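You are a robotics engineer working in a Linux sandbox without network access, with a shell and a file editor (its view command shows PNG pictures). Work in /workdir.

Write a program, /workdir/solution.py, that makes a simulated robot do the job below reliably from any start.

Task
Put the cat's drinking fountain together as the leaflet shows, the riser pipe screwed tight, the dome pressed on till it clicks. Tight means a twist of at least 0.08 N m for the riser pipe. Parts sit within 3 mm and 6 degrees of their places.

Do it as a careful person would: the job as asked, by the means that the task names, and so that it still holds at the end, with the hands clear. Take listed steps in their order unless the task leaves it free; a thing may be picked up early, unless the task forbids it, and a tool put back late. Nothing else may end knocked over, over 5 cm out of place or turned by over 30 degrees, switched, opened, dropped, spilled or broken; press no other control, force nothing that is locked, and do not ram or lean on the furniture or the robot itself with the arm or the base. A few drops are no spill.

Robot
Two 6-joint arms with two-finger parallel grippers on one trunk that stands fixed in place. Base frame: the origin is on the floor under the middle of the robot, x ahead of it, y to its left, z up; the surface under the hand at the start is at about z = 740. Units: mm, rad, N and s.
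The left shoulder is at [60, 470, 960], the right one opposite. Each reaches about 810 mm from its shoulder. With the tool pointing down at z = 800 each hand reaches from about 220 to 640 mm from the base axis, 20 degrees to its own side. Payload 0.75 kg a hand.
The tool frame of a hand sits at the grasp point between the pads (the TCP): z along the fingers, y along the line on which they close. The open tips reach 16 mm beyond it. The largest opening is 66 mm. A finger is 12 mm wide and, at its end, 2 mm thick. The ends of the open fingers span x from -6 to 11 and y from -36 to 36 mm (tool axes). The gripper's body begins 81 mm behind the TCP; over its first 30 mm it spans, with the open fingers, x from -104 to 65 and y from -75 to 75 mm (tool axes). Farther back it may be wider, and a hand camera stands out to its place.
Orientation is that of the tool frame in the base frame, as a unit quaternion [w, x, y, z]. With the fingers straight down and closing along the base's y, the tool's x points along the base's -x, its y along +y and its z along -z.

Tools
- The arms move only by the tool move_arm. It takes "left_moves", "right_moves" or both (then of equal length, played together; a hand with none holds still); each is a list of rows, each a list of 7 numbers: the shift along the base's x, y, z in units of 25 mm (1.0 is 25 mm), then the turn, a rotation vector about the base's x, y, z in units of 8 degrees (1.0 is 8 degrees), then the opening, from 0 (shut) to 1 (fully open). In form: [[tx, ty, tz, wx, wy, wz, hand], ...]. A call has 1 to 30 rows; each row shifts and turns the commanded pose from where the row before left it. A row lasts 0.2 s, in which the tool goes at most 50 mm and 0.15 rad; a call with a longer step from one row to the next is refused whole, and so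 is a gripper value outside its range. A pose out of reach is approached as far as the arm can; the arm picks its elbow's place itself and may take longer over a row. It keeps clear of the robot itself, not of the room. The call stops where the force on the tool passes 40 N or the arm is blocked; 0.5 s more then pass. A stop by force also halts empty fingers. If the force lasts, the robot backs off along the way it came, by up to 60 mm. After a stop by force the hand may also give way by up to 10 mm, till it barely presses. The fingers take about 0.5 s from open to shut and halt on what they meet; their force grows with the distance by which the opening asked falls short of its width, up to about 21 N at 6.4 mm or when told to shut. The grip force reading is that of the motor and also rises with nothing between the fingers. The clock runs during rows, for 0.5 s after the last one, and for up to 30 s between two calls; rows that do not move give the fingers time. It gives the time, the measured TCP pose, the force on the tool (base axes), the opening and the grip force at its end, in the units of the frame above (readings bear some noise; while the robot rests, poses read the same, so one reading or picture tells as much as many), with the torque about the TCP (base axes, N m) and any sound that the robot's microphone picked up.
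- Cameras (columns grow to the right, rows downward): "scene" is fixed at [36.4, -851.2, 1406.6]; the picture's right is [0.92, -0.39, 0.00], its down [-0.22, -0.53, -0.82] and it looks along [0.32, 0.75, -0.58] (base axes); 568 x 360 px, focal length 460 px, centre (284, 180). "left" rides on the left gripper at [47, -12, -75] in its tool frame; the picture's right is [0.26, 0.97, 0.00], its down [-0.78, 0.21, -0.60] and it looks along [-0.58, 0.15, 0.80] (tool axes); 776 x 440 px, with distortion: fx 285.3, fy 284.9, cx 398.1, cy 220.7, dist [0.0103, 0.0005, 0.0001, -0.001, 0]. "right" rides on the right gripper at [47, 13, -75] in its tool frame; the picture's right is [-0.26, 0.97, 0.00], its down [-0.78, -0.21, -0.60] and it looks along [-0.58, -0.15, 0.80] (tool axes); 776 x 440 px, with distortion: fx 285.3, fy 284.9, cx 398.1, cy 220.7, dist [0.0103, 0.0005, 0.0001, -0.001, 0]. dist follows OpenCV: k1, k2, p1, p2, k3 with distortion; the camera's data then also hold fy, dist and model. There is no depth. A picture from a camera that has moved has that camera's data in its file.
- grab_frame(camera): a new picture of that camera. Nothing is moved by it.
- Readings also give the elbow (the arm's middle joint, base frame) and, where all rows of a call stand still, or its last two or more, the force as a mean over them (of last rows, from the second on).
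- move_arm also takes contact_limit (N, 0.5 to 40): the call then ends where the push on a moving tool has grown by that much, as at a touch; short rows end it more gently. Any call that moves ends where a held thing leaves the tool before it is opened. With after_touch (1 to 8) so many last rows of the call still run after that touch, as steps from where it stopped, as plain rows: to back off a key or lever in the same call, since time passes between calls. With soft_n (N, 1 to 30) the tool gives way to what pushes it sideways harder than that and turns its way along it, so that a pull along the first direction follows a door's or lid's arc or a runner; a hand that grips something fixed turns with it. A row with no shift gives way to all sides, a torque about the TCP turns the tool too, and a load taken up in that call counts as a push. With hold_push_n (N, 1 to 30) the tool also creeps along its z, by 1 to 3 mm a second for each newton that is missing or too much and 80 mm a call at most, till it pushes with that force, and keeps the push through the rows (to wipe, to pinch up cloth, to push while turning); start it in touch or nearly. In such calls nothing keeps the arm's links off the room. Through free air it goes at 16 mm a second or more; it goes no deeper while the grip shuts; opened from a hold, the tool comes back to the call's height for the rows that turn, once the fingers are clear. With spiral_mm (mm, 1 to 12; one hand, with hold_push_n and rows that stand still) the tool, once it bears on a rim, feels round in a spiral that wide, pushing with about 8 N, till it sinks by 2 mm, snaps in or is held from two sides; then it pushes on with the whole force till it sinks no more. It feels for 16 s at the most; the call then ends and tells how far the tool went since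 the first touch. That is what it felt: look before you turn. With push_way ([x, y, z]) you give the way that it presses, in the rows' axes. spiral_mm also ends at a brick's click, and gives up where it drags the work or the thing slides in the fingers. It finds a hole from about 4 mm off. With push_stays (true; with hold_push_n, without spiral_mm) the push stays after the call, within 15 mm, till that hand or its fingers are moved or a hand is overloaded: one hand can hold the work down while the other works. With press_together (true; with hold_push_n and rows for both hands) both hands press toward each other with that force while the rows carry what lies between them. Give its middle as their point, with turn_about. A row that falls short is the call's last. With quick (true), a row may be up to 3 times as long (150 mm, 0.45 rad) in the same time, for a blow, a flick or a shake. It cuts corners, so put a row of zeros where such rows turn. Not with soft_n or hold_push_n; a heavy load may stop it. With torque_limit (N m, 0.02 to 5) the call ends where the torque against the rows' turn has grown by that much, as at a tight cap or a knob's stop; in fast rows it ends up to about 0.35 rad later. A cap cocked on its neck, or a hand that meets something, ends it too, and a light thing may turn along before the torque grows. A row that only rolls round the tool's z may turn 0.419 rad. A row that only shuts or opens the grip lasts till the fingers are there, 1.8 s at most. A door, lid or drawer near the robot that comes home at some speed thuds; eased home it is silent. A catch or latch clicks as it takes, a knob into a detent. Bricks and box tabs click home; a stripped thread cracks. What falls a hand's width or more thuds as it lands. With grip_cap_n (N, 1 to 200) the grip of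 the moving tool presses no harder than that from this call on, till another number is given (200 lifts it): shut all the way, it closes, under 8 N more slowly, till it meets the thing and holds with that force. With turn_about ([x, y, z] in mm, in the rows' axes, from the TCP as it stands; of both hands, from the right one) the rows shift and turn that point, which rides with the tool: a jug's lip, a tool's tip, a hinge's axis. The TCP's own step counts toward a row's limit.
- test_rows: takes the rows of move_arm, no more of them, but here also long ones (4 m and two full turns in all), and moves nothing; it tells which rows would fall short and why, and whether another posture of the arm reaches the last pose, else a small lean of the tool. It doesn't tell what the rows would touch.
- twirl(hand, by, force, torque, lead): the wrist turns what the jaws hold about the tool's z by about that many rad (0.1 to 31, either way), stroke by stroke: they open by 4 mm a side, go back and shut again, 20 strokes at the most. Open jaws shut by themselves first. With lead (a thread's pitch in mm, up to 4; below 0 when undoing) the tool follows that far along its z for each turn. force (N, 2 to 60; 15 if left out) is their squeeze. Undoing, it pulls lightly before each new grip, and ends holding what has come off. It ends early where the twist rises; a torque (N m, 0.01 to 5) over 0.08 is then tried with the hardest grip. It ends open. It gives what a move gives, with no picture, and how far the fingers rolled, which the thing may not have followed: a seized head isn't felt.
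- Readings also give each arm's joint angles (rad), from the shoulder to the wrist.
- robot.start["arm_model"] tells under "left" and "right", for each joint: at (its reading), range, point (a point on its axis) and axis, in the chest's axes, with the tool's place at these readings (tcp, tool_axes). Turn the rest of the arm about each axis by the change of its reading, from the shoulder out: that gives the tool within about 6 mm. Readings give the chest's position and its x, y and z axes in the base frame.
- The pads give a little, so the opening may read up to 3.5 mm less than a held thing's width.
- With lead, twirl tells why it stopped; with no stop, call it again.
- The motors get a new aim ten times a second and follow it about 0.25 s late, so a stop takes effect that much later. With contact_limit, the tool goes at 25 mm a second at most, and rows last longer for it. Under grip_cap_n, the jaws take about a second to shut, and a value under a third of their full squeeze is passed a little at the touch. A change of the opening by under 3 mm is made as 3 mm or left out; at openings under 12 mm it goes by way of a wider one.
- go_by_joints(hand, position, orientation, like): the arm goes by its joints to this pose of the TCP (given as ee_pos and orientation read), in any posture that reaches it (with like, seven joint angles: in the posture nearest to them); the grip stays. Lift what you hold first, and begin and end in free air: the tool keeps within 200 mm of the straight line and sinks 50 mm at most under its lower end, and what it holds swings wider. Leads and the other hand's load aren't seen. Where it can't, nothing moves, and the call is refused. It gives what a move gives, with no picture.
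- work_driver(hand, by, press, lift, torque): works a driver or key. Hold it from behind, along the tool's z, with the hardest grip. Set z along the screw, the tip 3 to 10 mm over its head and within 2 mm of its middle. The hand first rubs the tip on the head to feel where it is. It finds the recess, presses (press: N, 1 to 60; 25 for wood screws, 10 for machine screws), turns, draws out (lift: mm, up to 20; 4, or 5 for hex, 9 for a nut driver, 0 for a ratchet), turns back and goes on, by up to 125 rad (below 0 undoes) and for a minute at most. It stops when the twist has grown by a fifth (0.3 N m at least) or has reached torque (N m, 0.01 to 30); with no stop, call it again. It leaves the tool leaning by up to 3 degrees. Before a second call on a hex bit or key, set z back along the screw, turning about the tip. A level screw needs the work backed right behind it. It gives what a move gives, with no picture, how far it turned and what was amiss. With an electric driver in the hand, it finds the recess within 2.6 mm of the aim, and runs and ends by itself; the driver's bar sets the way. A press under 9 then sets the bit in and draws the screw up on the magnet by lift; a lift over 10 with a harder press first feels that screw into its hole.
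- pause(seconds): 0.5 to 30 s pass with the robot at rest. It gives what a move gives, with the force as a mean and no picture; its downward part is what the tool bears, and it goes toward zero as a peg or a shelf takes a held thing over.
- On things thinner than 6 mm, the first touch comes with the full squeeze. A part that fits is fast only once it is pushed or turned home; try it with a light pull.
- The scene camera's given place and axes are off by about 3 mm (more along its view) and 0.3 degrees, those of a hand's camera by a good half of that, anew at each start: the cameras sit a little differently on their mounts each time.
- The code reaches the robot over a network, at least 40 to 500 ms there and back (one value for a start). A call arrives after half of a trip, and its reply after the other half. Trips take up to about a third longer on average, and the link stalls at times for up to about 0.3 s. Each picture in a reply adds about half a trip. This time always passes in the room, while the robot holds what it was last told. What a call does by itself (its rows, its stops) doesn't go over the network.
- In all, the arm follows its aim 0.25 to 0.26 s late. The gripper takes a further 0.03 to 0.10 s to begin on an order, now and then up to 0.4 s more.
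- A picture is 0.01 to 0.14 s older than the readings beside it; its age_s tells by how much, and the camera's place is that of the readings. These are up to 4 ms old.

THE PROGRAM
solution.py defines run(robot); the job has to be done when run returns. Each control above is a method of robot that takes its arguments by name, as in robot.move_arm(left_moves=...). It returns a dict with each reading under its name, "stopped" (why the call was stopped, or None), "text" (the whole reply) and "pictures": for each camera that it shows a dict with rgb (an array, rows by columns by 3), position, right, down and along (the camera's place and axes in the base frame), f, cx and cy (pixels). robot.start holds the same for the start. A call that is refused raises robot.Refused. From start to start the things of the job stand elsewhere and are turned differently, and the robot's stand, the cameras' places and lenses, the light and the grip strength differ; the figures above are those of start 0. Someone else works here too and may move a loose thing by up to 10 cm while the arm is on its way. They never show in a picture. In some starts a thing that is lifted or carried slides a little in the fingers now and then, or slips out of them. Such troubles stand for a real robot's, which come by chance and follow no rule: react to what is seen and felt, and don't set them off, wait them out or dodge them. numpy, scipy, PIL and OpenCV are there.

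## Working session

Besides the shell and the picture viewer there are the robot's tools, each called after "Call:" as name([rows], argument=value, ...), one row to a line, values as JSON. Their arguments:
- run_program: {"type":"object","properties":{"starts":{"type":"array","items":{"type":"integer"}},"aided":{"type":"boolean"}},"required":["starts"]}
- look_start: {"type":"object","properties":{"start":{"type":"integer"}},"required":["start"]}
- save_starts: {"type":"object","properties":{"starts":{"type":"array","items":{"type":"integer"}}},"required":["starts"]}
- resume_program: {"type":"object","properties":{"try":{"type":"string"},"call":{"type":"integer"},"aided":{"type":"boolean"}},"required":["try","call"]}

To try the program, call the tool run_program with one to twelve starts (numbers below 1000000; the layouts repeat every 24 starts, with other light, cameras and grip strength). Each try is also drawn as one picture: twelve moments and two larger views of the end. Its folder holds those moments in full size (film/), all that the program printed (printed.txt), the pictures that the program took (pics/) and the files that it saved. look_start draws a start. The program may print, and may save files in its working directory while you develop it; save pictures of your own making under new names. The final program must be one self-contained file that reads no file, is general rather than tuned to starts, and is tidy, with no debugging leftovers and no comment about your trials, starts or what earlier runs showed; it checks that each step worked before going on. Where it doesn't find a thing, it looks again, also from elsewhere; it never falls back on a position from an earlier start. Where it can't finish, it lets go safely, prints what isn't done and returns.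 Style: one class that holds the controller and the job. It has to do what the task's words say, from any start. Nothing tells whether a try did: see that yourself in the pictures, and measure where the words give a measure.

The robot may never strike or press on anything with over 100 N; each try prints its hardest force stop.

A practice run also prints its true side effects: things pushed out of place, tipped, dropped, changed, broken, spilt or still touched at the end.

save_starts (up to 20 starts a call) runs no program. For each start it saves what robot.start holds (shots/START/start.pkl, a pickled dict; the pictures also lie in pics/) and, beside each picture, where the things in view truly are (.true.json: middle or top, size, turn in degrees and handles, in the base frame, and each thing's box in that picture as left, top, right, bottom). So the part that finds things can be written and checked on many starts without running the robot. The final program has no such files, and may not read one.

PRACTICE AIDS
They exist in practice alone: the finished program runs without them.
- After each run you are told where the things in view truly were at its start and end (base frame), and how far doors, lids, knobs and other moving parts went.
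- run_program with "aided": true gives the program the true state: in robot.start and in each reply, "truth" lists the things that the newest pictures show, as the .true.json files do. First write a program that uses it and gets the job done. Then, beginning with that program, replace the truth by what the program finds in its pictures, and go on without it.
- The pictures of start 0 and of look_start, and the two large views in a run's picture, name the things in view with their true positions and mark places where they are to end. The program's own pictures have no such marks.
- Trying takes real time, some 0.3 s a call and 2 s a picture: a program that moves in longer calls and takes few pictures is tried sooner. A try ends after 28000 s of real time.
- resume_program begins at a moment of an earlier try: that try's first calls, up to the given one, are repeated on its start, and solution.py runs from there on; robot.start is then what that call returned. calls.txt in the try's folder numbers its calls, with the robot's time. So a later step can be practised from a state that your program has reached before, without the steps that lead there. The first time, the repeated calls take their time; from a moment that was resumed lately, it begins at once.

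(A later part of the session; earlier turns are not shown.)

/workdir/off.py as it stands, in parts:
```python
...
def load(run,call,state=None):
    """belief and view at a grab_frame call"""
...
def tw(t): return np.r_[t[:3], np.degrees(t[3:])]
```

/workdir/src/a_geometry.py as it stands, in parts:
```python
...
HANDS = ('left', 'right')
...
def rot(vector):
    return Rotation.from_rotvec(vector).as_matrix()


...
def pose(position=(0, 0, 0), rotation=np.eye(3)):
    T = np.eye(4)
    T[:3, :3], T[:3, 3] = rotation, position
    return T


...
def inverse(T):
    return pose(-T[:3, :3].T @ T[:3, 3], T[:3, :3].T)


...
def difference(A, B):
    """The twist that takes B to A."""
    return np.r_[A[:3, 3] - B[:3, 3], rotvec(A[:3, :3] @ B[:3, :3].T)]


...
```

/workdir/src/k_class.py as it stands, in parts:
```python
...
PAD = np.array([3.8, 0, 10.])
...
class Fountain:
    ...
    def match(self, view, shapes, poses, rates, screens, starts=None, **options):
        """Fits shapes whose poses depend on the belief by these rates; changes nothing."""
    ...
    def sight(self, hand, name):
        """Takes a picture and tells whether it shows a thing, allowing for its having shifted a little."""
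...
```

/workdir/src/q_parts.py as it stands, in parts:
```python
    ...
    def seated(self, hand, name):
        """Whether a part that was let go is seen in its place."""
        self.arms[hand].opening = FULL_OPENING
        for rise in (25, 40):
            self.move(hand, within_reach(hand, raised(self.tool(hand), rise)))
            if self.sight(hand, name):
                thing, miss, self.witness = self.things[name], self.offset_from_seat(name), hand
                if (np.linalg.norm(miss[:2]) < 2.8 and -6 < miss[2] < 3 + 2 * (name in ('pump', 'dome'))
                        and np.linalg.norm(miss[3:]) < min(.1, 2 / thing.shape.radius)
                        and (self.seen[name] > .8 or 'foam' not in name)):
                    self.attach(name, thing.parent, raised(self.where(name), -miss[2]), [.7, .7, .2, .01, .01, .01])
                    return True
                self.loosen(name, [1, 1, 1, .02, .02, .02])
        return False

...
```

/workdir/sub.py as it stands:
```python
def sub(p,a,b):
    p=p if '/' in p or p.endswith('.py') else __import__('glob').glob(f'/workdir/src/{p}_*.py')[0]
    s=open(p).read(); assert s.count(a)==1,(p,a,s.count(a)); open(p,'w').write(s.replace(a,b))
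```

View /workdir/pics/a.png

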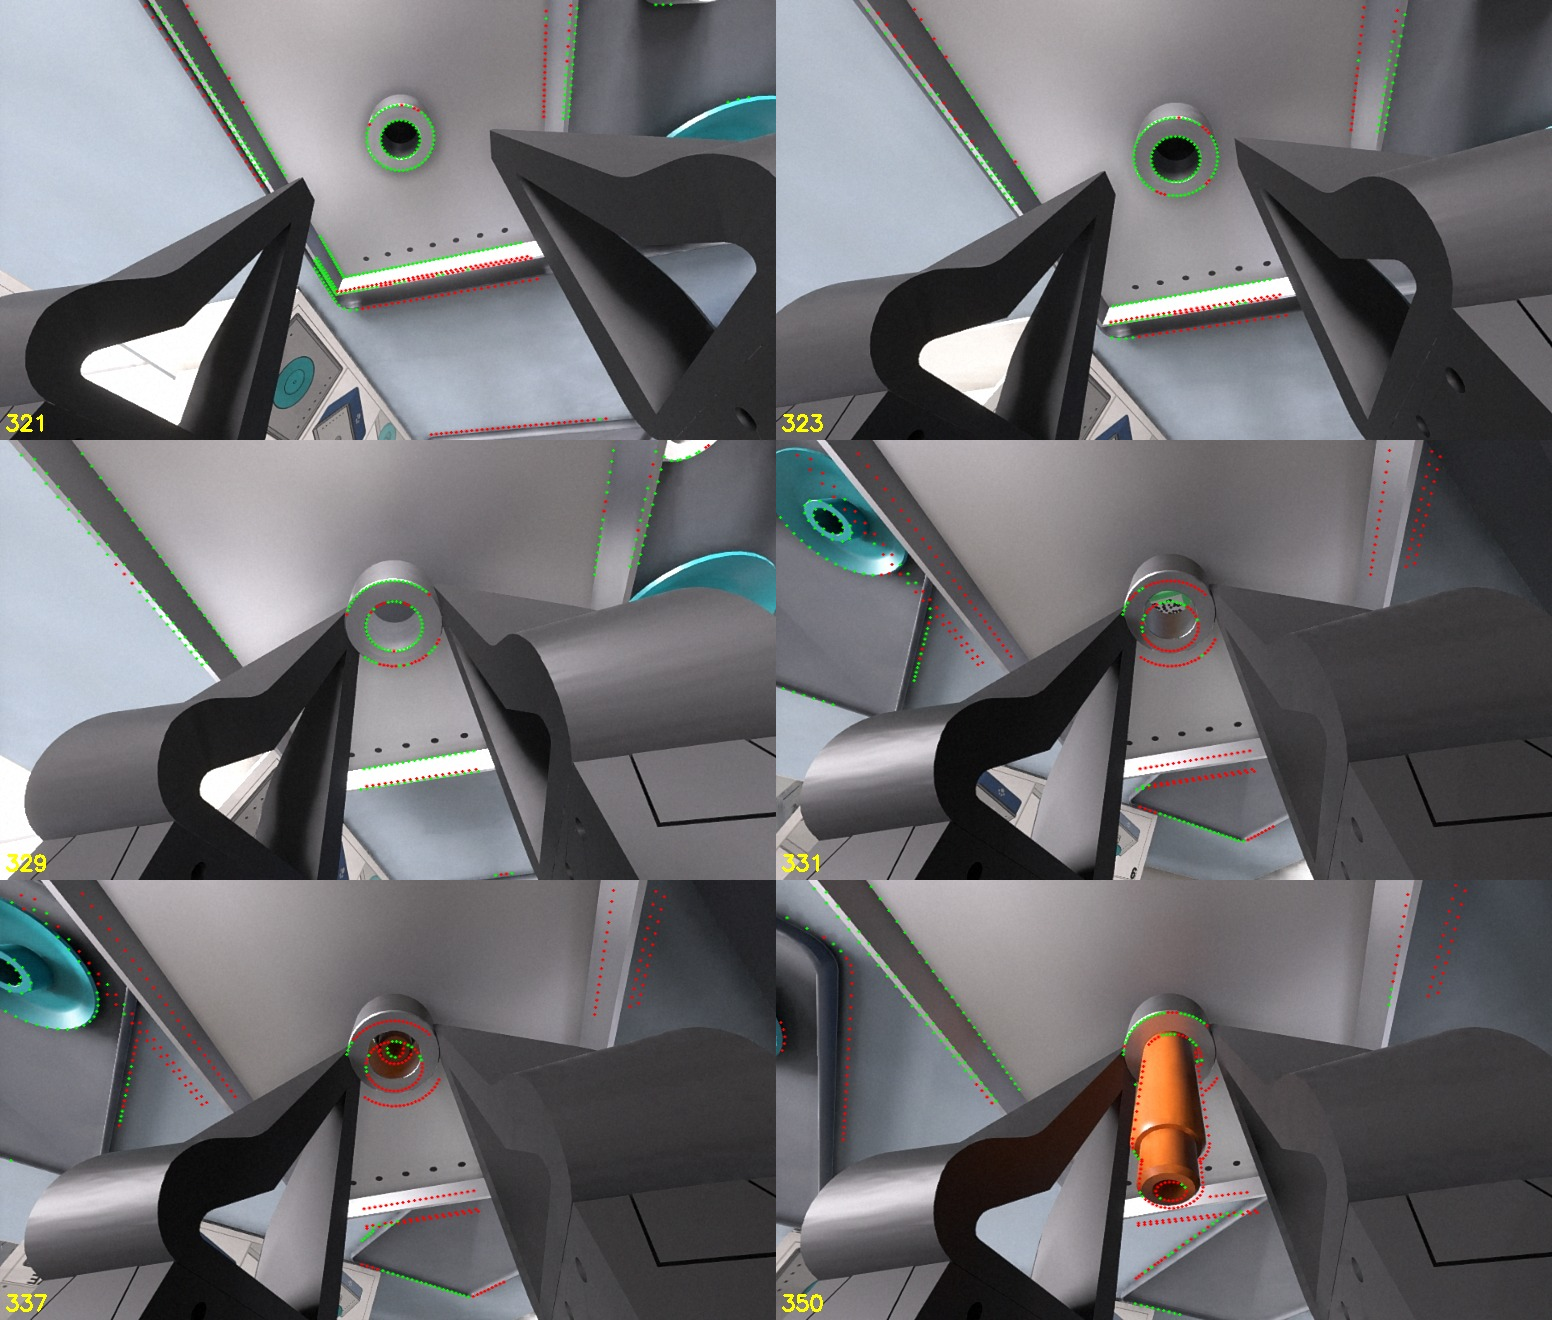

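```bash
cd /workdir; cat src/c_vision.py; cat off.py
```

```text
# ------------------------------------------------------------------------------------------- pictures

CHANNELS = {'light': (.34, .33, .33), 'red': (1, 0, 0), 'blue': (-1, 0, .6), 'yellow': (.5, .5, -1), 'green': (-.5, 1, -.5),
            'orange': (1, -.5, -.5), 'teal': (-1, .5, .5), 'white': (1.5, 0, -.8)}


def make_view(picture):
    axes = Rotation.from_matrix(np.array([picture['right'], picture['down'], picture['along']]).T).as_matrix()
    return Record(pose=pose(picture['position'], axes), rgb=np.asarray(picture['rgb'], np.float32), layers={},
                  focal=np.array([picture['f'], picture.get('fy', picture['f'])]),
                  centre=np.array([picture['cx'], picture['cy']]) - .5, distortion=picture.get('dist', np.zeros(5)))


def layer(view, channel, blur=.7):
    if (channel, blur) not in view.layers:
        view.layers[channel, blur] = cv2.GaussianBlur(view.rgb @ np.float32(CHANNELS[channel]), (0, 0), blur)
    return view.layers[channel, blur]


def slope(view, channel, blur):
    """The channel's gradient, levelled off so that strong edges count alike."""
    if (channel, -blur) not in view.layers:
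        g = np.dstack(np.gradient(layer(view, channel, blur))[::-1]) * np.float32(blur)
        view.layers[channel, -blur] = view.free[..., None] * g / np.sqrt((g ** 2).sum(2, keepdims=True) + 40)
    return view.layers[channel, -blur]


def project(view, X):
    """Pixels of points given in the camera's axes."""
    x, y = (np.clip(X[..., k] / np.maximum(X[..., 2], 1), -4, 4) for k in (0, 1))
    k1, k2, p1, p2, k3 = view.distortion
    r = x * x + y * y
    swell = 1 + r * (k1 + r * (k2 + r * k3))
    return np.stack([x * swell + 2 * p1 * x * y + p2 * (r + 2 * x * x),
                     y * swell + 2 * p2 * x * y + p1 * (r + 2 * y * y)], -1) * view.focal + view.centre


def sample(image, pixels, border=cv2.BORDER_REPLICATE):
    values = cv2.remap(image, pixels.reshape(len(pixels), -1, 2).astype(np.float32), None, cv2.INTER_LINEAR, borderMode=border)
    return values.reshape(pixels.shape[:-1] + image.shape[2:])


def hidden(shape, points, eye, margin, beyond=False):
    """Whether the shape, grown by margin, lies on the way from the eye to each point (all in its own axes)."""
    rays = points - eye
    covered = np.zeros(len(points), bool)
    nearest = np.clip(-(rays @ eye) / (rays ** 2).sum(1), 0, 9 if beyond else 1)
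    close = np.linalg.norm(eye + nearest[:, None] * rays, axis=1) < np.hypot(shape.radius, max(shape.high[2], -shape.low[2])) + 9
    for planes in shape.solids if close.any() else ():
        rate = rays[close] @ planes[:, :3].T + 1e-9
        t = (margin - planes[:, :3] @ eye - planes[:, 3]) / rate
        covered[close] |= np.where(rate < 0, t, 0).max(1) < np.where(rate > 0, t, 9).min(1).clip(None, 9 if beyond else 1)
    if shape.bore and not beyond:
        radius, low, high = shape.bore
        through = np.ones(len(points), bool)
        for z in (high, np.maximum(points[:, 2], low)):
            crossing = eye + rays * ((z - eye[2]) / (rays[:, 2] - 1e-9))[:, None]
            through &= np.hypot(*crossing.T[:2]) < radius - margin
        covered &= ~through
    return covered


def in_sight(view, T, points, screens):
    """Which points of a thing at T lie in the picture and behind none of the screens (shape, pose, margin)."""
    X = transform(inverse(view.pose) @ T, points)
    pixels = project(view, X)
    seen = (X[:, 2] > 25) & (pixels > 4).all(1) & (pixels < np.array(view.rgb.shape[1::-1]) - 5).all(1)
    for shape, place, margin in screens:
        if seen.any():
            back = inverse(place)
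            seen[seen] = ~hidden(shape, transform(back @ T, points[seen]), transform(back, view.pose[:3, 3]), margin)
    return seen


def outline(view, shape, T, spacing):
    """Points along the curves that the shape doesn't hide itself, with inward normals in the picture."""
    C = inverse(view.pose) @ T
    eye = inverse(C)[:3, 3]
    pieces = []
    for index, line in enumerate(shape.curves):
        corners = line.points
        if line.role != 'edge':
            ahead = corners.mean(0) - eye
            across = np.cross(ahead, (.6, .8, 0))
            basis = np.array([across, np.cross(ahead, across), ahead])
            X = (corners - eye) @ (basis.T / np.linalg.norm(basis, axis=1))
            if X[:, 2].min() < 1:
                continue
            corners = corners[cv2.convexHull(np.float32(X[:, :2] / X[:, 2:]), returnPoints=False, clockwise=True)[:, 0]]
        sides = np.roll(corners, -1, 0) - corners
        rays = corners + sides / 2 - eye
        lengths = np.linalg.norm(np.cross(sides, rays), axis=1) / (rays ** 2).sum(1) * view.focal[0] + 1e-9
        ends = np.cumsum(lengths)
        count = int(np.clip(ends[-1] / spacing, 10, 250))
        along = (np.arange(count) + .5) * ends[-1] / count
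        k = np.searchsorted(ends, along)
        points = corners[k] + sides[k] * (1 - (ends[k] - along) / lengths[k])[:, None]
        keep = ~hidden(shape, points, eye, -.6, beyond=line.role == 'skyline')
        pieces.append(np.c_[points, sides[k] / np.linalg.norm(sides[k], axis=1)[:, None], np.full(count, index)][keep])
    table = np.vstack(pieces + [np.zeros((0, 7))])
    points = table[:, :3]
    tangents = project(view, transform(C, points + .05 * table[:, 3:6])) - project(view, transform(C, points))
    normals = tangents[:, ::-1] * [1, -1] / (np.linalg.norm(tangents, axis=1)[:, None] + 1e-12)
    return points, normals, table[:, 6].astype(int)


def signed(line, steps):
    return line.sign * steps if line.sign else np.abs(steps)


def find_edges(view, shape, T, screens, reach):
    """For each outline point in sight: the point, its normal, the likeliest edge pixel nearby, its clarity and trust."""
    points, normals, curves = outline(view, shape, T, 4.)
    seen = in_sight(view, T, points, screens)
    points, normals, curves = points[seen], normals[seen], curves[seen]
    pixels = project(view, transform(inverse(view.pose) @ T, points))
    strength = np.zeros(len(points))
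    offsets = np.arange(-reach - 1.5, reach + 1.6, .5)
    for index in np.unique(curves):
        own, line = curves == index, shape.curves[index]
        n = normals[own, None, None]
        strips = pixels[own, None, None] + offsets[:, None, None] * n + np.arange(-1, 2)[:, None] * n[..., ::-1] * [1, -1]
        profile = sample(layer(view, line.channel), strips).mean(2)
        step = signed(line, profile[:, 4:] - profile[:, :-4]) / 2
        before, peak, after = step[:, :-2], step[:, 1:-1], step[:, 2:]
        merit = np.where((peak >= before) & (peak > after), peak, 0) * np.exp(-(offsets[3:-3] / reach) ** 2)
        best = np.arange(len(merit)), merit.argmax(1)
        between = (before - after)[best] / np.minimum((before - 2 * peak + after)[best], -1e-6)
        pixels[own] += (offsets[3:-3][best[1]] + .25 * between.clip(-1, 1))[:, None] * normals[own]
        strength[own] = peak[best] * (merit[best] > 0) / line.contrast
    return points, normals, pixels, np.clip(strength - .6, 0, 1), np.array([line.trust for line in shape.curves])[curves]


def find_dots(view, shape, T, screens):
    """The like for the small dark holes; each counts once along each of the picture's axes."""
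    wider = [(other, place, margin + 3) for other, place, margin in screens] + [(shape, T, -.3)]
    points = shape.dots[in_sight(view, T, shape.dots, wider)]
    if not len(points):
        return points, np.zeros((0, 2)), np.zeros((0, 2)), np.zeros(0), np.zeros(0)
    C = inverse(view.pose) @ T
    patch = np.array([(x, y, 0) for x in range(-6, 7) for y in range(-6, 7) if x * x + y * y <= 36]) * .75
    centres = points.copy()
    for _ in range(3):
        grey = sample(layer(view, 'light'), project(view, transform(C, centres[:, None] + patch)))
        light, dark = np.percentile(grey, 60, axis=1), grey.min(1)
        mass = np.maximum((.6 * light + .4 * dark)[:, None] - grey, 0) + 1e-9
        mass /= mass.sum(1, keepdims=True)
        centres += mass @ patch
    weights = np.clip((light - dark - 10) / 25, 0, 1) * (mass @ (patch ** 2).sum(1) < 5.3)
    return (np.repeat(points, 2, 0), np.tile(np.eye(2), (len(points), 1)),
            np.repeat(project(view, transform(C, centres)), 2, 0), np.repeat(weights, 2), np.full(2 * len(points), 3.))


def drawn_in(view, T, share):
    """T moved toward the camera by that share of the way."""
    return pose(share * (view.pose[:3, 3] - T[:3, 3])) @ T


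def align(view, shape, T, span, swing, zoom=0.):
    """The best match of the outline within span mm and swing rad of T, and within zoom of its size; coarse to fine."""
    pixel = np.linalg.norm(T[:3, 3] - view.pose[:3, 3]) / view.focal[0]
    swing = 0 if shape.is_round else swing
    step = max(span / 9, 1.5 * pixel)
    while True:
        blur = round(max(1.2, .6 * step / pixel), 1)
        grid = np.arange(-np.ceil(span / step), np.ceil(span / step) + 1) * step
        shifts = np.array([(x, y, 0) for x in grid for y in grid])
        turn = 1.6 * step / shape.radius
        best = -np.inf, T
        for angle, nearer in product(np.linspace(-swing, swing, 2 * int(np.ceil(swing / turn)) + 1), {0, zoom, -zoom}):
            trial = nudged(drawn_in(view, T, nearer), [0, 0, 0, 0, 0, angle])
            points, normals, curves = outline(view, shape, trial, max(5., 2 * blur))
            X = transform(inverse(view.pose) @ trial, points)[:, None] + shifts @ view.pose[:3, :3]
            score = np.zeros(len(shifts))
            for index in np.unique(curves):
                own, line = curves == index, shape.curves[index]
                slopes = sample(slope(view, line.channel, blur), project(view, X[own]), cv2.BORDER_CONSTANT)
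                score += signed(line, np.einsum('psk,pk->ps', slopes, normals[own])).sum(0)
            score /= np.sqrt(len(points) + 1)
            if score.max() > best[0]:
                best = score.max(), pose(shifts[score.argmax()]) @ trial
        T = best[1]
        if step < 2 * pixel:
            return T
        span, swing, step, zoom = 1.2 * step, min(swing, 1.2 * turn), max(step / 3, 1.5 * pixel), zoom / 2


def pixel_rates(view, points, normals, origin):
    """How far world points move along their normals in the picture, per twist about origin."""
    X = transform(inverse(view.pose), points)
    scaled = normals * view.focal / X[:, 2:]
    rate = np.c_[scaled, -(scaled * X[:, :2]).sum(1) / X[:, 2]] @ view.pose[:3, :3].T
    return np.c_[rate, np.cross(points - origin, rate)]


def fit(view, shapes, expected, starts, covariance, screens, reaches=(7, 5, 3.5, 2.5, 2)):
    """Fits the camera and the shapes to the picture, given the covariance of their twists from where they are expected.

    Gives the poses, the picture's information (matrix and vector), and for each shape how many points
    were in sight and the share of them that met an edge."""
    camera = view.pose
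    expected, poses = [camera] + expected, [camera] + starts
    twists = np.concatenate([difference(a, b) for a, b in zip(poses, expected)])
    for reach in reaches:
        carried = poses[0] @ inverse(camera)
        matches = []
        for k, shape in enumerate(shapes, 1):
            cover = [(other, carried @ place, margin) for other, place, margin in screens]
            cover += [(other, poses[j], 1.) for j, other in enumerate(shapes, 1) if j != k]
            found = [find_edges(view, shape, poses[k], cover, reach)]
            if reach < 4:
                found.append(find_dots(view, shape, poses[k], cover))
            matches.append([np.concatenate(column) for column in zip(*found)])
        for cutoff in (1.5 * reach, reach, max(.7 * reach, 1.5)):
            matrix, vector, scores = np.zeros_like(covariance), np.zeros(len(covariance)), []
            for k, (points, normals, pixels, weights, trust) in enumerate(matches, 1):
                points = transform(poses[k], points)
                miss = ((pixels - project(view, transform(inverse(view.pose), points))) * normals).sum(1)
                trust = trust * weights * np.maximum(1 - (miss / cutoff) ** 2, 0) ** 2 / (.5 * reach) ** 2
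                J = np.zeros((len(points), len(covariance)))
                J[:, :6] = -pixel_rates(view, points, normals, poses[0][:3, 3])
                J[:, 6 * k:6 * k + 6] = pixel_rates(view, points, normals, poses[k][:3, 3])
                matrix += J.T @ (J * trust[:, None])
                vector += J.T @ (trust * (miss + J @ twists))
                scores.append(Record(count=len(points), share=((np.abs(miss) < 1.2) & (weights > .2)).sum() / max(len(points), 1)))
            twists = covariance @ np.linalg.solve(np.eye(len(covariance)) + matrix @ covariance, vector)
            poses = [nudged(T, twist) for T, twist in zip(expected, twists.reshape(-1, 6))]
            view.pose = poses[0]
    view.pose = camera
    surprise = twists @ np.linalg.solve(covariance, twists)
    return Record(poses=poses[1:], camera=poses[0], matrix=matrix, vector=vector, scores=scores, surprise=surprise)


def blobs(view, shape, screens, count):
    """Places on the table and within reach where the shape's mark shows, the plainest first."""
    channel, sign, height, radius, _ = shape.mark
    step = max(2., radius / 6)
    grid = np.stack(np.meshgrid(np.arange(150, 740, step), np.arange(-700, 700, step), [TABLE + 2 + height]), -1)[:, :, 0]
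    pixels = project(view, transform(inverse(view.pose), grid))
    valid = sample(view.free, pixels, cv2.BORDER_CONSTANT)
    values = sign * sample(layer(view, channel), pixels) * valid
    (inner, seen), (outer, around) = [[cv2.GaussianBlur(image, (0, 0), share * radius / step) for image in (values, valid)]
                                      for share in (.55, 1.4)]
    contrast = (inner / (seen + .01) - outer / (around + .01)) * np.minimum(seen, .7) / .7
    peaks = (contrast == cv2.dilate(contrast, np.ones((7, 7)))) & (contrast > 4) & ((inner > 0) | (sign < 0))
    peaks &= np.minimum(*[np.linalg.norm(grid - shoulder(hand), axis=2) for hand in HANDS]) < 750
    places = grid[peaks][np.argsort(-contrast[peaks])]
    for other, T, margin in screens:
        places = places[~hidden(other, transform(inverse(T), places), transform(inverse(T), view.pose[:3, 3]), margin, True)]
    return places[:count, :2]
"""offline helpers"""
import pickle,json,time,sys,glob
src=''.join(open(f).read() for f in sorted(glob.glob('/workdir/src/*.py')))
exec(compile(src,'main','exec'))
np.set_printoptions(precision=1,suppress=True,linewidth=200)
NAMES={'fountain basin':'basin','water pump':'pump','foam block':'foam','filter deck':'deck','carbon filter':'filter','drinking dish':'dish','spacer':'spacer','cascade saucer':'saucer','riser pipe':'pipe','bubbler dome':'dome','dish tray':'tray','filter tray':'tray'}
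def draw(f,view,names=None,sc=1):
    im=cv2.resize(view.rgb.astype(np.uint8),None,fx=sc,fy=sc,interpolation=cv2.INTER_CUBIC); view.pose=f.camera(view.hand)
    items=[(f.things[n].shape,f.where(n),f.screens([n])) for n in names or f.things if f.known(n)]+[(s,T,[]) for s,T in f.fingers(view.hand)]
    for s,T,scr in items:
        P,n,m,w,_=find_edges(view,s,T,scr,2.5); uv=project(view,transform(inverse(view.pose)@T,P))
        for u,mm,ww in zip(uv,m,w): cv2.circle(im,tuple(np.round(((u+.5)*sc-.5)*8).astype(int)),7,(0,255,0) if ww>.2 and np.linalg.norm(u-mm)<1.2 else (255,0,0),-1,cv2.LINE_AA,3)
    return im
def mont(ims,out,cols=2):
    h,w=ims[0].shape[:2]; M=np.zeros((h*((len(ims)+cols-1)//cols),w*cols,3),np.uint8)
    for k,i in enumerate(ims): M[h*(k//cols):h*(k//cols)+i.shape[0],w*(k%cols):w*(k%cols)+i.shape[1]]=i
    cv2.imwrite(out,M[...,::-1])
def truth_of(s):
    th={}
    for c in ('scene','left','right'):
        for t in json.load(open(f'/workdir/shots/{s}/pics/000_{c}.true.json'))['things']: th[t['name'],tuple(t['centre'])]=t
    return name_truth(th.values())
def name_truth(ts):
    out={}
    for t in ts:
        n=NAMES.get(t['name'])
        if n in('foam','filter','tray'): n+=' 2' if n+' 1' in out else ' 1'
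        if n: out[n]=upright(*t['centre'][:2],t['foot_top_z'][0],np.radians(t['yaw']))
    return out

_logs={}
def load(run,call,state=None):
    """belief and view at a grab_frame call"""
    d=sorted(glob.glob(f'/workdir/runs/{run}*'),key=len)[0]
    if d not in _logs: _logs[d]=pickle.load(open(d+'/log.pkl','rb'))
    st,log=_logs[d]; grabs=[e for e in log if e[1]=='grab_frame']
    k=[e[0] for e in grabs].index(call); files=sorted([f for f in glob.glob(d+'/pics/*.png') if not f.split('/')[-1].startswith('000')],key=lambda f:int(f.split('/')[-1].split('_')[0]))
    hand=grabs[k][2]['camera']; pic=dict(grabs[k][3]['pictures'][hand]); fn=files[k-len(grabs)]; assert hand in fn
    pic['rgb']=cv2.imread(fn)[...,::-1]
    f=Fountain.__new__(Fountain); f.__dict__.update(pickle.load(open(d+(f'/state_{state}.pkl' if state else f'/st/{call:03d}.pkl'),'rb')))
    for n,t in f.things.items(): t.shape=shape_of(n,t.parent in HANDS); t.task=TASKS.get(n.split()[0])
    if state: f.take_readings([e for e in log if e[0]<call and e[1]!='grab_frame'][-1][3])
    f.truth=grabs[k][3].get('truth')
    return f,f.take_view(hand,pic)
def tw(t): return np.r_[t[:3], np.degrees(t[3:])]
```

```bash
cd /workdir; grep -c "NOT SEEN" runs/03[3-9]_*/log.txt runs/04[0-3]_*/log.txt | grep -v ":0" | tr '\n' ' '; echo; grep -H "NOT SEEN" runs/03[5-9]_*/log.txt runs/04[0-3]_*/log.txt | sed 's/runs.//; s/.log.txt//' | tr -s ' ' | tr '\n' ';' | cut -c1-3000
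```

```text
runs/033_start10/log.txt:4 runs/033_start12/log.txt:1 runs/033_start15/log.txt:1 runs/033_start25/log.txt:2 runs/035_start10/log.txt:8 runs/035_start26/log.txt:4 runs/035_start27/log.txt:1 runs/035_start28/log.txt:2 runs/035_start33/log.txt:1 runs/036_start26/log.txt:1 runs/037_start43/log.txt:1 runs/037_start44/log.txt:1 runs/037_start45/log.txt:1 runs/037_start47/log.txt:1 runs/038_start50/log.txt:1 runs/038_start51/log.txt:1 runs/038_start54/log.txt:6 runs/038_start57/log.txt:1 runs/038_start58/log.txt:1 runs/039_start60/log.txt:2 runs/039_start62/log.txt:2 runs/039_start63/log.txt:1 runs/039_start68/log.txt:2 runs/041_start57/log.txt:1 runs/041_start58/log.txt:3 runs/042_start72/log.txt:1 runs/042_start73/log.txt:1 runs/043_start81/log.txt:1 runs/043_start83/log.txt:7 runs/043_start84/log.txt:1 
035_start10: [205] NOT SEEN pipe;035_start10: [209] NOT SEEN pipe;035_start10: [211] NOT SEEN pipe;035_start10: [230] NOT SEEN pipe;035_start10: [327] NOT SEEN pipe;035_start10: [375] NOT SEEN pipe;035_start10: [423] NOT SEEN pipe;035_start10: [471] NOT SEEN pipe;035_start26: [23] NOT SEEN basin;035_start26: [31] NOT SEEN basin;035_start26: [39] NOT SEEN basin;035_start26: [47] NOT SEEN basin;035_start27: [84] NOT SEEN foam 1;035_start28: [474] NOT SEEN filter 1;035_start28: [480] NOT SEEN filter 1;035_start33: [111] NOT SEEN foam 2;036_start26: [96] NOT SEEN foam 2;037_start43: [34] NOT SEEN basin;037_start44: [296] NOT SEEN deck;037_start45: [98] NOT SEEN foam 2;037_start47: [111] NOT SEEN pipe;038_start50: [21] NOT SEEN basin;038_start51: [283] NOT SEEN filter 1;038_start54: [340] NOT SEEN dish;038_start54: [342] NOT SEEN dish;038_start54: [344] NOT SEEN dish;038_start54: [346] NOT SEEN dish;038_start54: [348] NOT SEEN dish;038_start54: [426] NOT SEEN dome;038_start57: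 [401] NOT SEEN dome;038_start58: [383] NOT SEEN spacer;039_start60: [85] NOT SEEN foam 1;039_start60: [93] NOT SEEN foam 1;039_start62: [268] NOT SEEN filter 1;039_start62: [274] NOT SEEN filter 1;039_start63: [244] NOT SEEN filter 1;039_start68: [245] NOT SEEN deck;039_start68: [250] NOT SEEN deck;041_start57: [196] NOT SEEN foam 2;041_start58: [206] NOT SEEN foam 2;041_start58: [208] NOT SEEN foam 2;041_start58: [210] NOT SEEN foam 2;042_start72: [52] NOT SEEN pump;042_start73: [176] NOT SEEN foam 1;043_start81: [34] NOT SEEN basin;043_start83: [331] NOT SEEN dish;043_start83: [333] NOT SEEN dish;043_start83: [335] NOT SEEN dish;043_start83: [337] NOT SEEN dish;043_start83: [341] NOT SEEN dish;043_start83: [346] NOT SEEN dish;043_start83: [348] NOT SEEN dish;043_start84: [289] NOT SEEN filter 2;
```

```bash
cd /workdir; python - <<'E'
from sub import sub
sub('q', '''                        and np.linalg.norm(miss[3:]) < min(.1, 2 / thing.shape.radius)
''', '''                        and np.linalg.norm(miss[3:5]) < min(.1, 2 / thing.shape.radius) and abs(miss[5]) < .09
''')
E
cat > t26.py <<'E'
from off import *
import re,copy,random,collections
random.seed(int(sys.argv[1])); np.random.seed(int(sys.argv[1]))
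cases=[]
for d in sorted(glob.glob('runs/043_*')):
    L=open(d+'/log.txt').read().split('\n'); name=None; k=0
    for l in L:
        m=re.match(r'=== put (.*) at call',l)
        if m: name=m.group(1); k=0
        elif l.startswith('==='): name=None
        m=re.match(r'\s+\[(\d+)\] \w+ saw',l)
        if m and name and k<2 and name in l: k+=1; cases.append((d[5:],int(m.group(1)),name))
random.shuffle(cases); res=collections.defaultdict(list)
for run,call,name in cases[:int(sys.argv[2])]:
    f,view=load(run,call); hand=view.hand
    if f.things[name].parent!=hand: continue
    f.take_view=lambda hand:view
    if not f.sight(hand,name): continue
    ref=f.things[name].offset.copy()
    for tw_ in ([0,0,4,0,0,0],[0,0,7,0,0,0],[4*random.choice((1,-1)),0,1,0,0,0],[0,0,0,0,.12*random.choice((1,-1)),0],[1,0,3,0,.25*random.choice((1,-1)),0]):
        g,v=load(run,call); g.take_view=lambda hand:v
        t=np.array(tw_,float); g.things[name].offset=pose(PAD)@inverse(pose(t[:3],rot(t[3:])))@pose(-PAD)@ref
        t0=time.time(); ok=g.sight(hand,name); e=difference(g.things[name].offset,ref)
        good=np.linalg.norm(e[:3])<1.5 and np.linalg.norm(e[3:5])<.03
        res[name.split()[0]].append('.' if ok and good else 'W' if ok else 'n')
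        if ok and not good: print(run,call,name,tw_,tw(e),round(g.seen[name],2),round(f.seen[name],2),flush=True)
    res[name.split()[0]].append(' ')
for k,v in res.items(): print(k,''.join(v))
E
(OMP_NUM_THREADS=1 timeout 550 python t26.py 1 30 > /tmp/a1.txt &  OMP_NUM_THREADS=1 timeout 550 python t26.py 2 30 > /tmp/a2.txt; wait); cat /tmp/a1.txt /tmp/a2.txt
```

```text
043_start82 405 dome [0, 0, 4, 0, 0, 0] [ 0.2 -0.  -1.5  0.3 -0.2  0.1] 0.84 0.82
043_start82 405 dome [0, 0, 7, 0, 0, 0] [ 3.4  0.8 -4.5  0.2  2.5 -0.1] 0.61 0.82
043_start82 405 dome [1, 0, 3, 0, -0.25, 0] [ 1.2  0.1 -2.2  0.1 13.7 -0.1] 0.54 0.82
043_start82 130 pipe [0, 0, 4, 0, 0, 0] [ 0.3  0.1 -2.5  0.2 -0.4 -0. ] 0.95 0.96
043_start82 130 pipe [0, 0, 7, 0, 0, 0] [ 1.5  0.4 -7.  -0.3  1.1 -0. ] 0.57 0.96
043_start80 428 saucer [0, 0, 4, 0, 0, 0] [ 0.1  0.  -1.8 -0.1  0.2 -0.1] 0.86 0.87
043_start74 359 spacer [0, 0, 4, 0, 0, 0] [ 0.3  0.2 -1.8 -0.2  0.  -0.1] 0.74 0.87
043_start74 359 spacer [0, 0, 0, 0, 0.12, 0] [-0.1  0.1 -0.3  0.4 -1.9  0.2] 0.81 0.87
043_start74 315 dish [0, 0, 7, 0, 0, 0] [ 0.9  0.  -1.5  0.3  0.2 -0.2] 0.72 0.87
043_start79 71 pump [0, 0, 4, 0, 0, 0] [ 0.2 -0.  -1.9 -0.1 -0.7  0. ] 0.87 0.92
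043_start79 71 pump [0, 0, 0, 0, -0.12, 0] [ 3.2  0.2  0.9  0.1  6.8 -0.5] 0.75 0.92
043_start79 71 pump [1, 0, 3, 0, -0.25, 0] [ 6.9  0.1  1.7  0.6 14.1 -0.9] 0.71 0.92
043_start76 144 pipe [0, 0, 4, 0, 0, 0] [ 0.2  0.  -2.3  0.1 -0.3  0. ] 0.96 0.95
043_start76 144 pipe [0, 0, 7, 0, 0, 0] [ 0.3  0.  -1.8  0.1 -0.4 -0.1] 0.99 0.95
043_start76 144 pipe [1, 0, 3, 0, -0.25, 0] [ 0.5  0.1 -2.  -0.3  0.9 -0.1] 0.63 0.95
043_start81 427 saucer [0, 0, 4, 0, 0, 0] [ 0.   0.  -1.8 -0.1  0.  -0.1] 0.9 0.91
043_start81 427 saucer [0, 0, 0, 0, 0.12, 0] [-0.3 -0.  -0.4  0.  -1.9 -0.1] 0.78 0.91
043_start77 101 foam 2 [0, 0, 4, 0, 0, 0] [ 0.8 -0.2 -2.9  0.  -2.5 -0.1] 1.0 1.0
043_start77 101 foam 2 [0, 0, 7, 0, 0, 0] [ 0.9 -0.2 -5.7 -0.1 -6.4 -0.1] 0.91 1.0
043_start77 101 foam 2 [4, 0, 1, 0, 0, 0] [-1.7  0.   0.8  0.  -2.3 -0. ] 1.0 1.0
043_start77 101 foam 2 [0, 0, 0, 0, -0.12, 0] [ 2.5 -0.   0.2  0.   6.8 -0. ] 1.0 1.0
043_start77 101 foam 2 [1, 0, 3, 0, 0.25, 0] [ -4.4  -0.   -3.8  -0.  -14.3  -0.1] 0.89 1.0
043_start79 153 pipe [0, 0, 7, 0, 0, 0] [ 1.4  0.3 -6.9 -0.2  1.1 -0. ] 0.51 0.95
043_start84 434 dome [0, 0, 7, 0, 0, 0] [ 2.5  0.7 -3.3 -0.2  1.9 -0.2] 0.63 0.94
043_start84 434 dome [0, 0, 0, 0, 0.12, 0] [-0.4  0.   0.1  0.3 -4.8 -0. ] 0.78 0.94
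043_start74 361 spacer [0, 0, 0, 0, -0.12, 0] [ 0.4 -0.   0.3  0.3  2.7 -0.3] 0.73 0.82
043_start85 70 foam 1 [0, 0, 4, 0, 0, 0] [ 0.5  0.1 -2.9  0.  -1.9 -0. ] 0.9 1.0
043_start85 70 foam 1 [0, 0, 7, 0, 0, 0] [ 1.  -1.1 -4.  -1.2 -3.3 -0.6] 0.95 1.0
043_start80 389 spacer [0, 0, 4, 0, 0, 0] [ 0.4  0.1 -1.8 -0.4 -0.4 -0.1] 0.73 0.76
043_start80 389 spacer [0, 0, 0, 0, -0.12, 0] [ 0.3 -0.1  0.6  0.4  5.1 -0.1] 0.69 0.76
043_start80 389 spacer [1, 0, 3, 0, 0.25, 0] [ -2.6   0.5  -3.    0.2 -15.5   0.3] 0.5 0.76
043_start83 121 foam 2 [0, 0, 4, 0, 0, 0] [ 0.4 -0.6 -2.2 -0.7 -1.3 -0.3] 0.89 0.91
043_start83 121 foam 2 [0, 0, 7, 0, 0, 0] [ 1.4  0.9 -5.4 -0.4 -4.3 -0.1] 0.76 0.91
043_start83 121 foam 2 [-4, 0, 1, 0, 0, 0] [-0.8  0.9  3.4 -0.   2.8  0.1] 1.0 0.91
043_start83 121 foam 2 [1, 0, 3, 0, 0.25, 0] [-2.5  0.8 -2.6 -0.5 -9.2 -0.2] 0.77 0.91
043_start79 437 dome [0, 0, 7, 0, 0, 0] [ 1.1  1.6 -3.9 -2.3 -2.4 -0.3] 0.63 0.92
043_start79 437 dome [0, 0, 0, 0, 0.12, 0] [-0.5  0.   0.   0.4 -5.3  0.1] 0.86 0.92
043_start81 140 foam 2 [0, 0, 4, 0, 0, 0] [ 0.2 -0.2 -2.4 -0.1 -1.4 -0.1] 0.98 0.98
043_start83 145 pipe [0, 0, 4, 0, 0, 0] [ 0.2  0.1 -2.2  0.  -0.3 -0. ] 0.79 0.81
043_start83 145 pipe [0, 0, 7, 0, 0, 0] [ 0.4  0.1 -1.9  0.1 -0.5  0. ] 0.77 0.81
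043_start79 97 foam 1 [0, 0, 4, 0, 0, 0] [ 0.3 -0.4 -2.3  0.  -1.4 -0.1] 0.93 1.0
043_start79 97 foam 1 [0, 0, 7, 0, 0, 0] [ 1.  -1.3 -3.9 -0.4 -3.4 -0.5] 0.89 1.0
043_start75 371 spacer [0, 0, 0, 0, -0.12, 0] [ 0.1 -0.1  0.4 -0.1  2.2  0. ] 0.84 0.8
043_start83 459 dome [0, 0, 7, 0, 0, 0] [ 0.9  0.5 -6.  -0.1  0.1 -0. ] 0.56 0.96
043_start83 459 dome [0, 0, 0, 0, 0.12, 0] [-0.5  0.1  0.2  0.  -5.2  0.2] 0.85 0.96
filter .n... ..... ..... 
dome WW..W .W.W. .W.W. .W.W. 
pipe WW..n WW..W .W... WW.nn 
deck .n... 
saucer W.... W..W. ..... ..... ..... 
spacer W..Wn ...Wn W..WW ....n ...Wn 
dish .W.nn .n.nn 
pump W..WW 
foam WWWWW WW..n WWW.W W.... WW... 
043_start74 49 pump [0, 0, 4, 0, 0, 0] [ 0.1 -0.1 -1.9 -0.2 -0.7 -0.1] 0.95 0.98
043_start82 130 pipe [0, 0, 4, 0, 0, 0] [ 0.3  0.1 -2.5  0.2 -0.4 -0. ] 0.95 0.96
043_start82 130 pipe [0, 0, 7, 0, 0, 0] [ 1.5  0.4 -7.  -0.3  1.1 -0. ] 0.57 0.96
043_start82 130 pipe [-4, 0, 1, 0, 0, 0] [ 0.6  0.1 -1.4  0.1 -0.8  0. ] 0.95 0.96
043_start75 75 foam 1 [0, 0, 4, 0, 0, 0] [ 0.4 -0.4 -2.8 -0.  -2.2 -0.1] 0.91 0.91
043_start75 75 foam 1 [0, 0, 7, 0, 0, 0] [ 1.  -0.1 -5.5 -0.  -4.1 -0.1] 0.77 0.91
043_start75 75 foam 1 [4, 0, 1, 0, 0, 0] [-0.7  0.8  2.2  0.   2.1  0.2] 1.0 0.91
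043_start75 75 foam 1 [1, 0, 3, 0, 0.25, 0] [ -2.9   0.   -3.2   0.1 -10.3  -0.1] 0.87 0.91
043_start77 367 spacer [0, 0, 0, 0, 0.12, 0] [-0.3  0.  -0.1  0.1 -1.9  0.1] 0.66 0.72
043_start78 51 pump [0, 0, 4, 0, 0, 0] [-0.1 -0.2 -2.6 -0.1 -1.8  0.1] 0.89 0.92
043_start78 51 pump [0, 0, 7, 0, 0, 0] [ 0.1 -0.3 -2.2 -0.  -1.9  0.3] 0.9 0.92
043_start78 51 pump [-4, 0, 1, 0, 0, 0] [ 1.9 -0.1 -1.3 -0.1  0.4  0.3] 0.73 0.92
043_start78 51 pump [0, 0, 0, 0, 0.12, 0] [-1.4  0.  -0.5 -0.1 -2.9  0.1] 0.84 0.92
043_start78 51 pump [1, 0, 3, 0, 0.25, 0] [ -5.1   0.1  -3.8  -0.7 -11.5   0.2] 0.72 0.92
043_start81 391 spacer [0, 0, 4, 0, 0, 0] [ 0.3  0.2 -2.  -0.3 -1.9 -0. ] 0.78 0.78
043_start81 391 spacer [0, 0, 7, 0, 0, 0] [ 0.6  0.5 -2.3 -0.5 -4.2  0.1] 0.73 0.78
043_start81 391 spacer [-4, 0, 1, 0, 0, 0] [ 0.5  0.4 -1.6 -0.2 -4.1  0. ] 0.77 0.78
043_start81 391 spacer [1, 0, 3, 0, -0.25, 0] [ 2.4 -0.2 -1.4 -0.  16.9  0.2] 0.54 0.78
043_start84 434 dome [0, 0, 7, 0, 0, 0] [ 2.5  0.7 -3.3 -0.2  1.9 -0.2] 0.63 0.94
043_start76 480 dome [0, 0, 0, 0, -0.12, 0] [ 0.7  0.  -0.4 -0.   6.1 -0.1] 0.73 0.9
043_start76 480 dome [1, 0, 3, 0, 0.25, 0] [ -1.3   0.6  -0.6  -0.6 -16.4   0. ] 0.72 0.9
043_start80 428 saucer [0, 0, 4, 0, 0, 0] [ 0.1  0.  -1.8 -0.1  0.2 -0.1] 0.86 0.87
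043_start75 46 pump [0, 0, 4, 0, 0, 0] [ 0.2 -0.2 -1.9  0.1 -0.6 -0. ] 0.92 0.93
043_start75 46 pump [1, 0, 3, 0, 0.25, 0] [ -5.5   0.3  -3.4  -0.9 -11.5   0.1] 0.81 0.93
043_start85 73 foam 1 [0, 0, 4, 0, 0, 0] [ 1.   0.  -3.   0.  -1.2 -0. ] 0.91 1.0
043_start85 73 foam 1 [0, 0, 7, 0, 0, 0] [ -1.3  -0.1  -5.4   0.1 -10.6  -0.1] 0.77 1.0
043_start85 73 foam 1 [0, 0, 0, 0, -0.12, 0] [ 2.6  0.   0.1  0.   6.9 -0. ] 0.95 1.0
043_start85 73 foam 1 [1, 0, 3, 0, 0.25, 0] [ -5.2  -0.   -3.5   0.  -15.6  -0.1] 0.54 1.0
043_start75 371 spacer [0, 0, 0, 0, -0.12, 0] [ 0.1 -0.1  0.4 -0.1  2.2  0. ] 0.84 0.8
043_start79 320 filter 2 [0, 0, 7, 0, 0, 0] [-0.1 -0.  -2.   0.   0.3 -0. ] 1.0 1.0
043_start82 344 spacer [0, 0, 4, 0, 0, 0] [ 0.2  0.1 -1.6  0.3 -0.3 -0. ] 0.67 0.79
043_start82 344 spacer [0, 0, 7, 0, 0, 0] [ 0.4  0.2 -1.5  1.2 -2.4  0.2] 0.73 0.79
043_start83 117 foam 2 [0, 0, 4, 0, 0, 0] [-0.7  0.4  4.   0.2  3.   0.2] 1.0 0.86
043_start83 117 foam 2 [0, 0, 7, 0, 0, 0] [ 1.1 -1.5 -3.1 -1.2 -2.7 -0.5] 0.88 0.86
043_start83 117 foam 2 [-4, 0, 1, 0, 0, 0] [-0.7  0.4  4.   0.2  2.9  0.2] 1.0 0.86
043_start83 117 foam 2 [1, 0, 3, 0, -0.25, 0] [-0.7  0.4  4.   0.5  3.   0.3] 1.0 0.86
043_start78 492 dome [0, 0, 7, 0, 0, 0] [ 1.1  0.9 -2.  -1.5  0.4 -0. ] 0.73 0.87
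043_start78 492 dome [0, 0, 0, 0, 0.12, 0] [-0.6  0.1  0.2 -0.1 -5.7 -0.1] 0.76 0.87
043_start82 59 pump [0, 0, 4, 0, 0, 0] [-0.1  0.1 -2.2 -0.4 -1.4  0.1] 0.85 0.98
043_start82 59 pump [0, 0, 0, 0, 0.12, 0] [-3.   0.  -0.9 -0.2 -6.1  0.3] 0.8 0.98
043_start82 59 pump [1, 0, 3, 0, -0.25, 0] [ 8.  -0.2  0.5  0.8 15.2  0.1] 0.63 0.98
043_start85 384 filter 2 [0, 0, 7, 0, 0, 0] [ 0.2 -0.1 -2.4  0.2  0.6  0.1] 0.92 1.0
043_start80 119 foam 2 [0, 0, 4, 0, 0, 0] [ 0.3 -0.1 -2.3  0.1 -1.4  0.1] 1.0 1.0
043_start80 119 foam 2 [0, 0, 7, 0, 0, 0] [ 0.4 -0.3 -2.2 -0.1 -1.7  0.1] 1.0 1.0
043_start80 119 foam 2 [1, 0, 3, 0, -0.25, 0] [ 2.3 -0.1 -3.8  0.1 12.4 -0. ] 0.52 1.0
043_start77 424 dome [0, 0, 0, 0, 0.12, 0] [-0.5 -0.   0.2  0.4 -5.1  0.1] 0.77 0.89
pump W...n WWWWW Wn..W W..WW 
filter ....n .n... .n... ..... .W..n .W..n 
pipe WWW.n 
foam WWW.W WW.WW WWW.W WW..W 
deck .n..n .n... .n... 
spacer .n.Wn WWW.W ...Wn WW..n 
dish .n.nn .n.nn 
dome .W... ...WW .W.Wn .n.W. 
saucer W.... ..... 
```

```bash
cd /workdir; cat > sl.py <<'E'
from off import *
import re
for run in sys.argv[1:]:
  for d in sorted(glob.glob(f'/workdir/runs/{run}_*')):
    out=[]; prev={}; first={}
    for fn in sorted(glob.glob(d+'/st/*.pkl')):
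        s=pickle.load(open(fn,'rb')); n=int(fn[-7:-4])
        held={k:t.offset for k,t in s['things'].items() if t.parent in HANDS}
        for k in list(first):
            if k not in held:
                e=difference(inverse(pose(PAD))@prev[k]@inverse(first[k][1])@pose(PAD),np.eye(4))
                if np.linalg.norm(e[:3])>2.5 or np.linalg.norm(e[3:])>.06: out.append(f'{k}@{first[k][0]}-{n} {tw(e)}')
                del first[k]
        for k,o in held.items():
            first.setdefault(k,(n,o)); prev[k]=o
    print(d.split('/')[-1],' | '.join(out))
E
OMP_NUM_THREADS=1 python sl.py 037 038 039 043 | cut -c1-330
```

```text
037_start37 
037_start38 
037_start39 
037_start40 
037_start41 
037_start42 filter 2@276-299 [-1.7 -0.3  2.1  0.  12.6 -0.3]
037_start43 pump@95-110 [ 0.3 -0.   3.4 -0.1 -0.3 -0.2]
037_start44 
037_start45 
037_start46 
037_start47 filter 1@256-272 [-4.   0.1  0.8  0.1 -0.1  1.5]
037_start58 foam 1@93-109 [-3.8  2.6 -2.4  1.4 22.5  3.1] | foam 2@118-132 [ 1.4  2.1  0.3  0.1 -0.9  0. ]
038_start38 dish@339-372 [ 0.5  0.3  0.7  0.5  0.1 -5.5]
038_start48 
038_start49 filter 2@313-327 [-0.   0.4  0.7 -0.   3.7  0. ]
038_start50 dish@335-369 [ 0.3  0.  -0.8  0.6  4.   3.1]
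038_start51 dome@464-475 [ 0.8 -0.   6.4 -0.4 -0.1 -0.8]
038_start52 foam 1@69-85 [ 2.6  1.8  1.4  0.3 -1.1 -0.2]
038_start53 
038_start54 dish@319-360 [ 1.3  0.6 -1.6  0.1  1.  11.7]
038_start55 
038_start56 pump@44-59 [ 0.   0.2  3.3 -0.3 -0.  -0.1] | foam 2@99-115 [ 1.7  1.8  0.6  0.3 -2.5 -0.1]
038_start57 foam 1@91-108 [-2.2  2.   1.3  5.4 -3.4  3.7]
038_start58 pump@70-86 [-0.  -0.1  3.9 -0.6  1.  -0.2] | dish@358-381 [ 0.2 -0.2  4.2  0.1 -0.5  2.9]
039_start59 filter 1@250-265 [-0.9  0.5  0.8  0.2  4.   0.3]
039_start60 foam 1@119-145 [-10.    3.   -2.4  -5.8  -0.9  -6.7] | foam 1@158-174 [ 2.5 -1.6 -3.3 -0.1  3.3 -0.3]
039_start61 
039_start62 deck@239-264 [-0.5  0.6 -0.2 -0.6  0.3 -3.9] | filter 2@311-326 [ 0.   0.7  0.3  0.3  4.1 -0.2]
039_start63 
039_start64 
039_start65 
039_start66 foam 2@131-145 [ 1.3 -2.5  1.   0.2 -0.3 -0. ] | dish@353-378 [ 0.7 -0.1  0.3  0.4 -0.9 -4.5]
039_start67 
039_start68 pump@56-71 [ 0.7 -0.3  3.4 -0.6 -1.9  0.2] | deck@224-261 [ 0.2 -0.3  6.6  0.7  1.1 -2.8]
039_start69 pump@41-56 [ 0.6  0.1  3.2 -0.4  0.1 -0.4] | pipe@118-160 [-0.1 -0.1  1.4 -0.2  6.8 -0. ]
039_start70 filter 1@270-285 [ 0.   0.3  1.3  0.   7.4 -0.3]
043_start74 deck@222-246 [-3.2  0.1  0.4 -0.3 -0.6 -0.8] | spacer@357-379 [ 0.2 -0.5  4.1  0.3 -2.5  0. ]
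043_start75 foam 2@94-120 [ 2.1 -1.1  1.5 -0.5  1.1 -0.3] | filter 2@304-319 [-0.2  0.4  0.8  0.1  3.8 -0.2]
043_start76 pump@63-79 [-1.4  0.2 -2.4  0.2 -0.4  0.1]
043_start77 
043_start78 saucer@383-453 [ 0.6  0.1 -1.8  0.  18.2 -1.8]
043_start79 foam 1@94-111 [-2.3  0.3  1.   0.3  0.6 -0. ] | pipe@149-170 [-0.2 -0.6 -0.  -0.1  4.2 -0.2]
043_start80 
043_start81 
043_start82 
043_start83 dish@329-386 [ 3.7 -0.1  1.3  0.2 10.9  0.5]
043_start84 
043_start85 foam 2@92-127 [-1.3 -0.4 -0.2  1.  -8.7  1.2] | pipe@140-154 [ 1.  -0.3 -2.7 -0.4 -0.3 -0.4] | filter 2@311-371 [-1.9 -0.2 -0.7  0.1 -4.4 -0.9] | filter 2@382-443 [-0.9 -0.2 -0.6  1.1 -5.2 -0.8]
```

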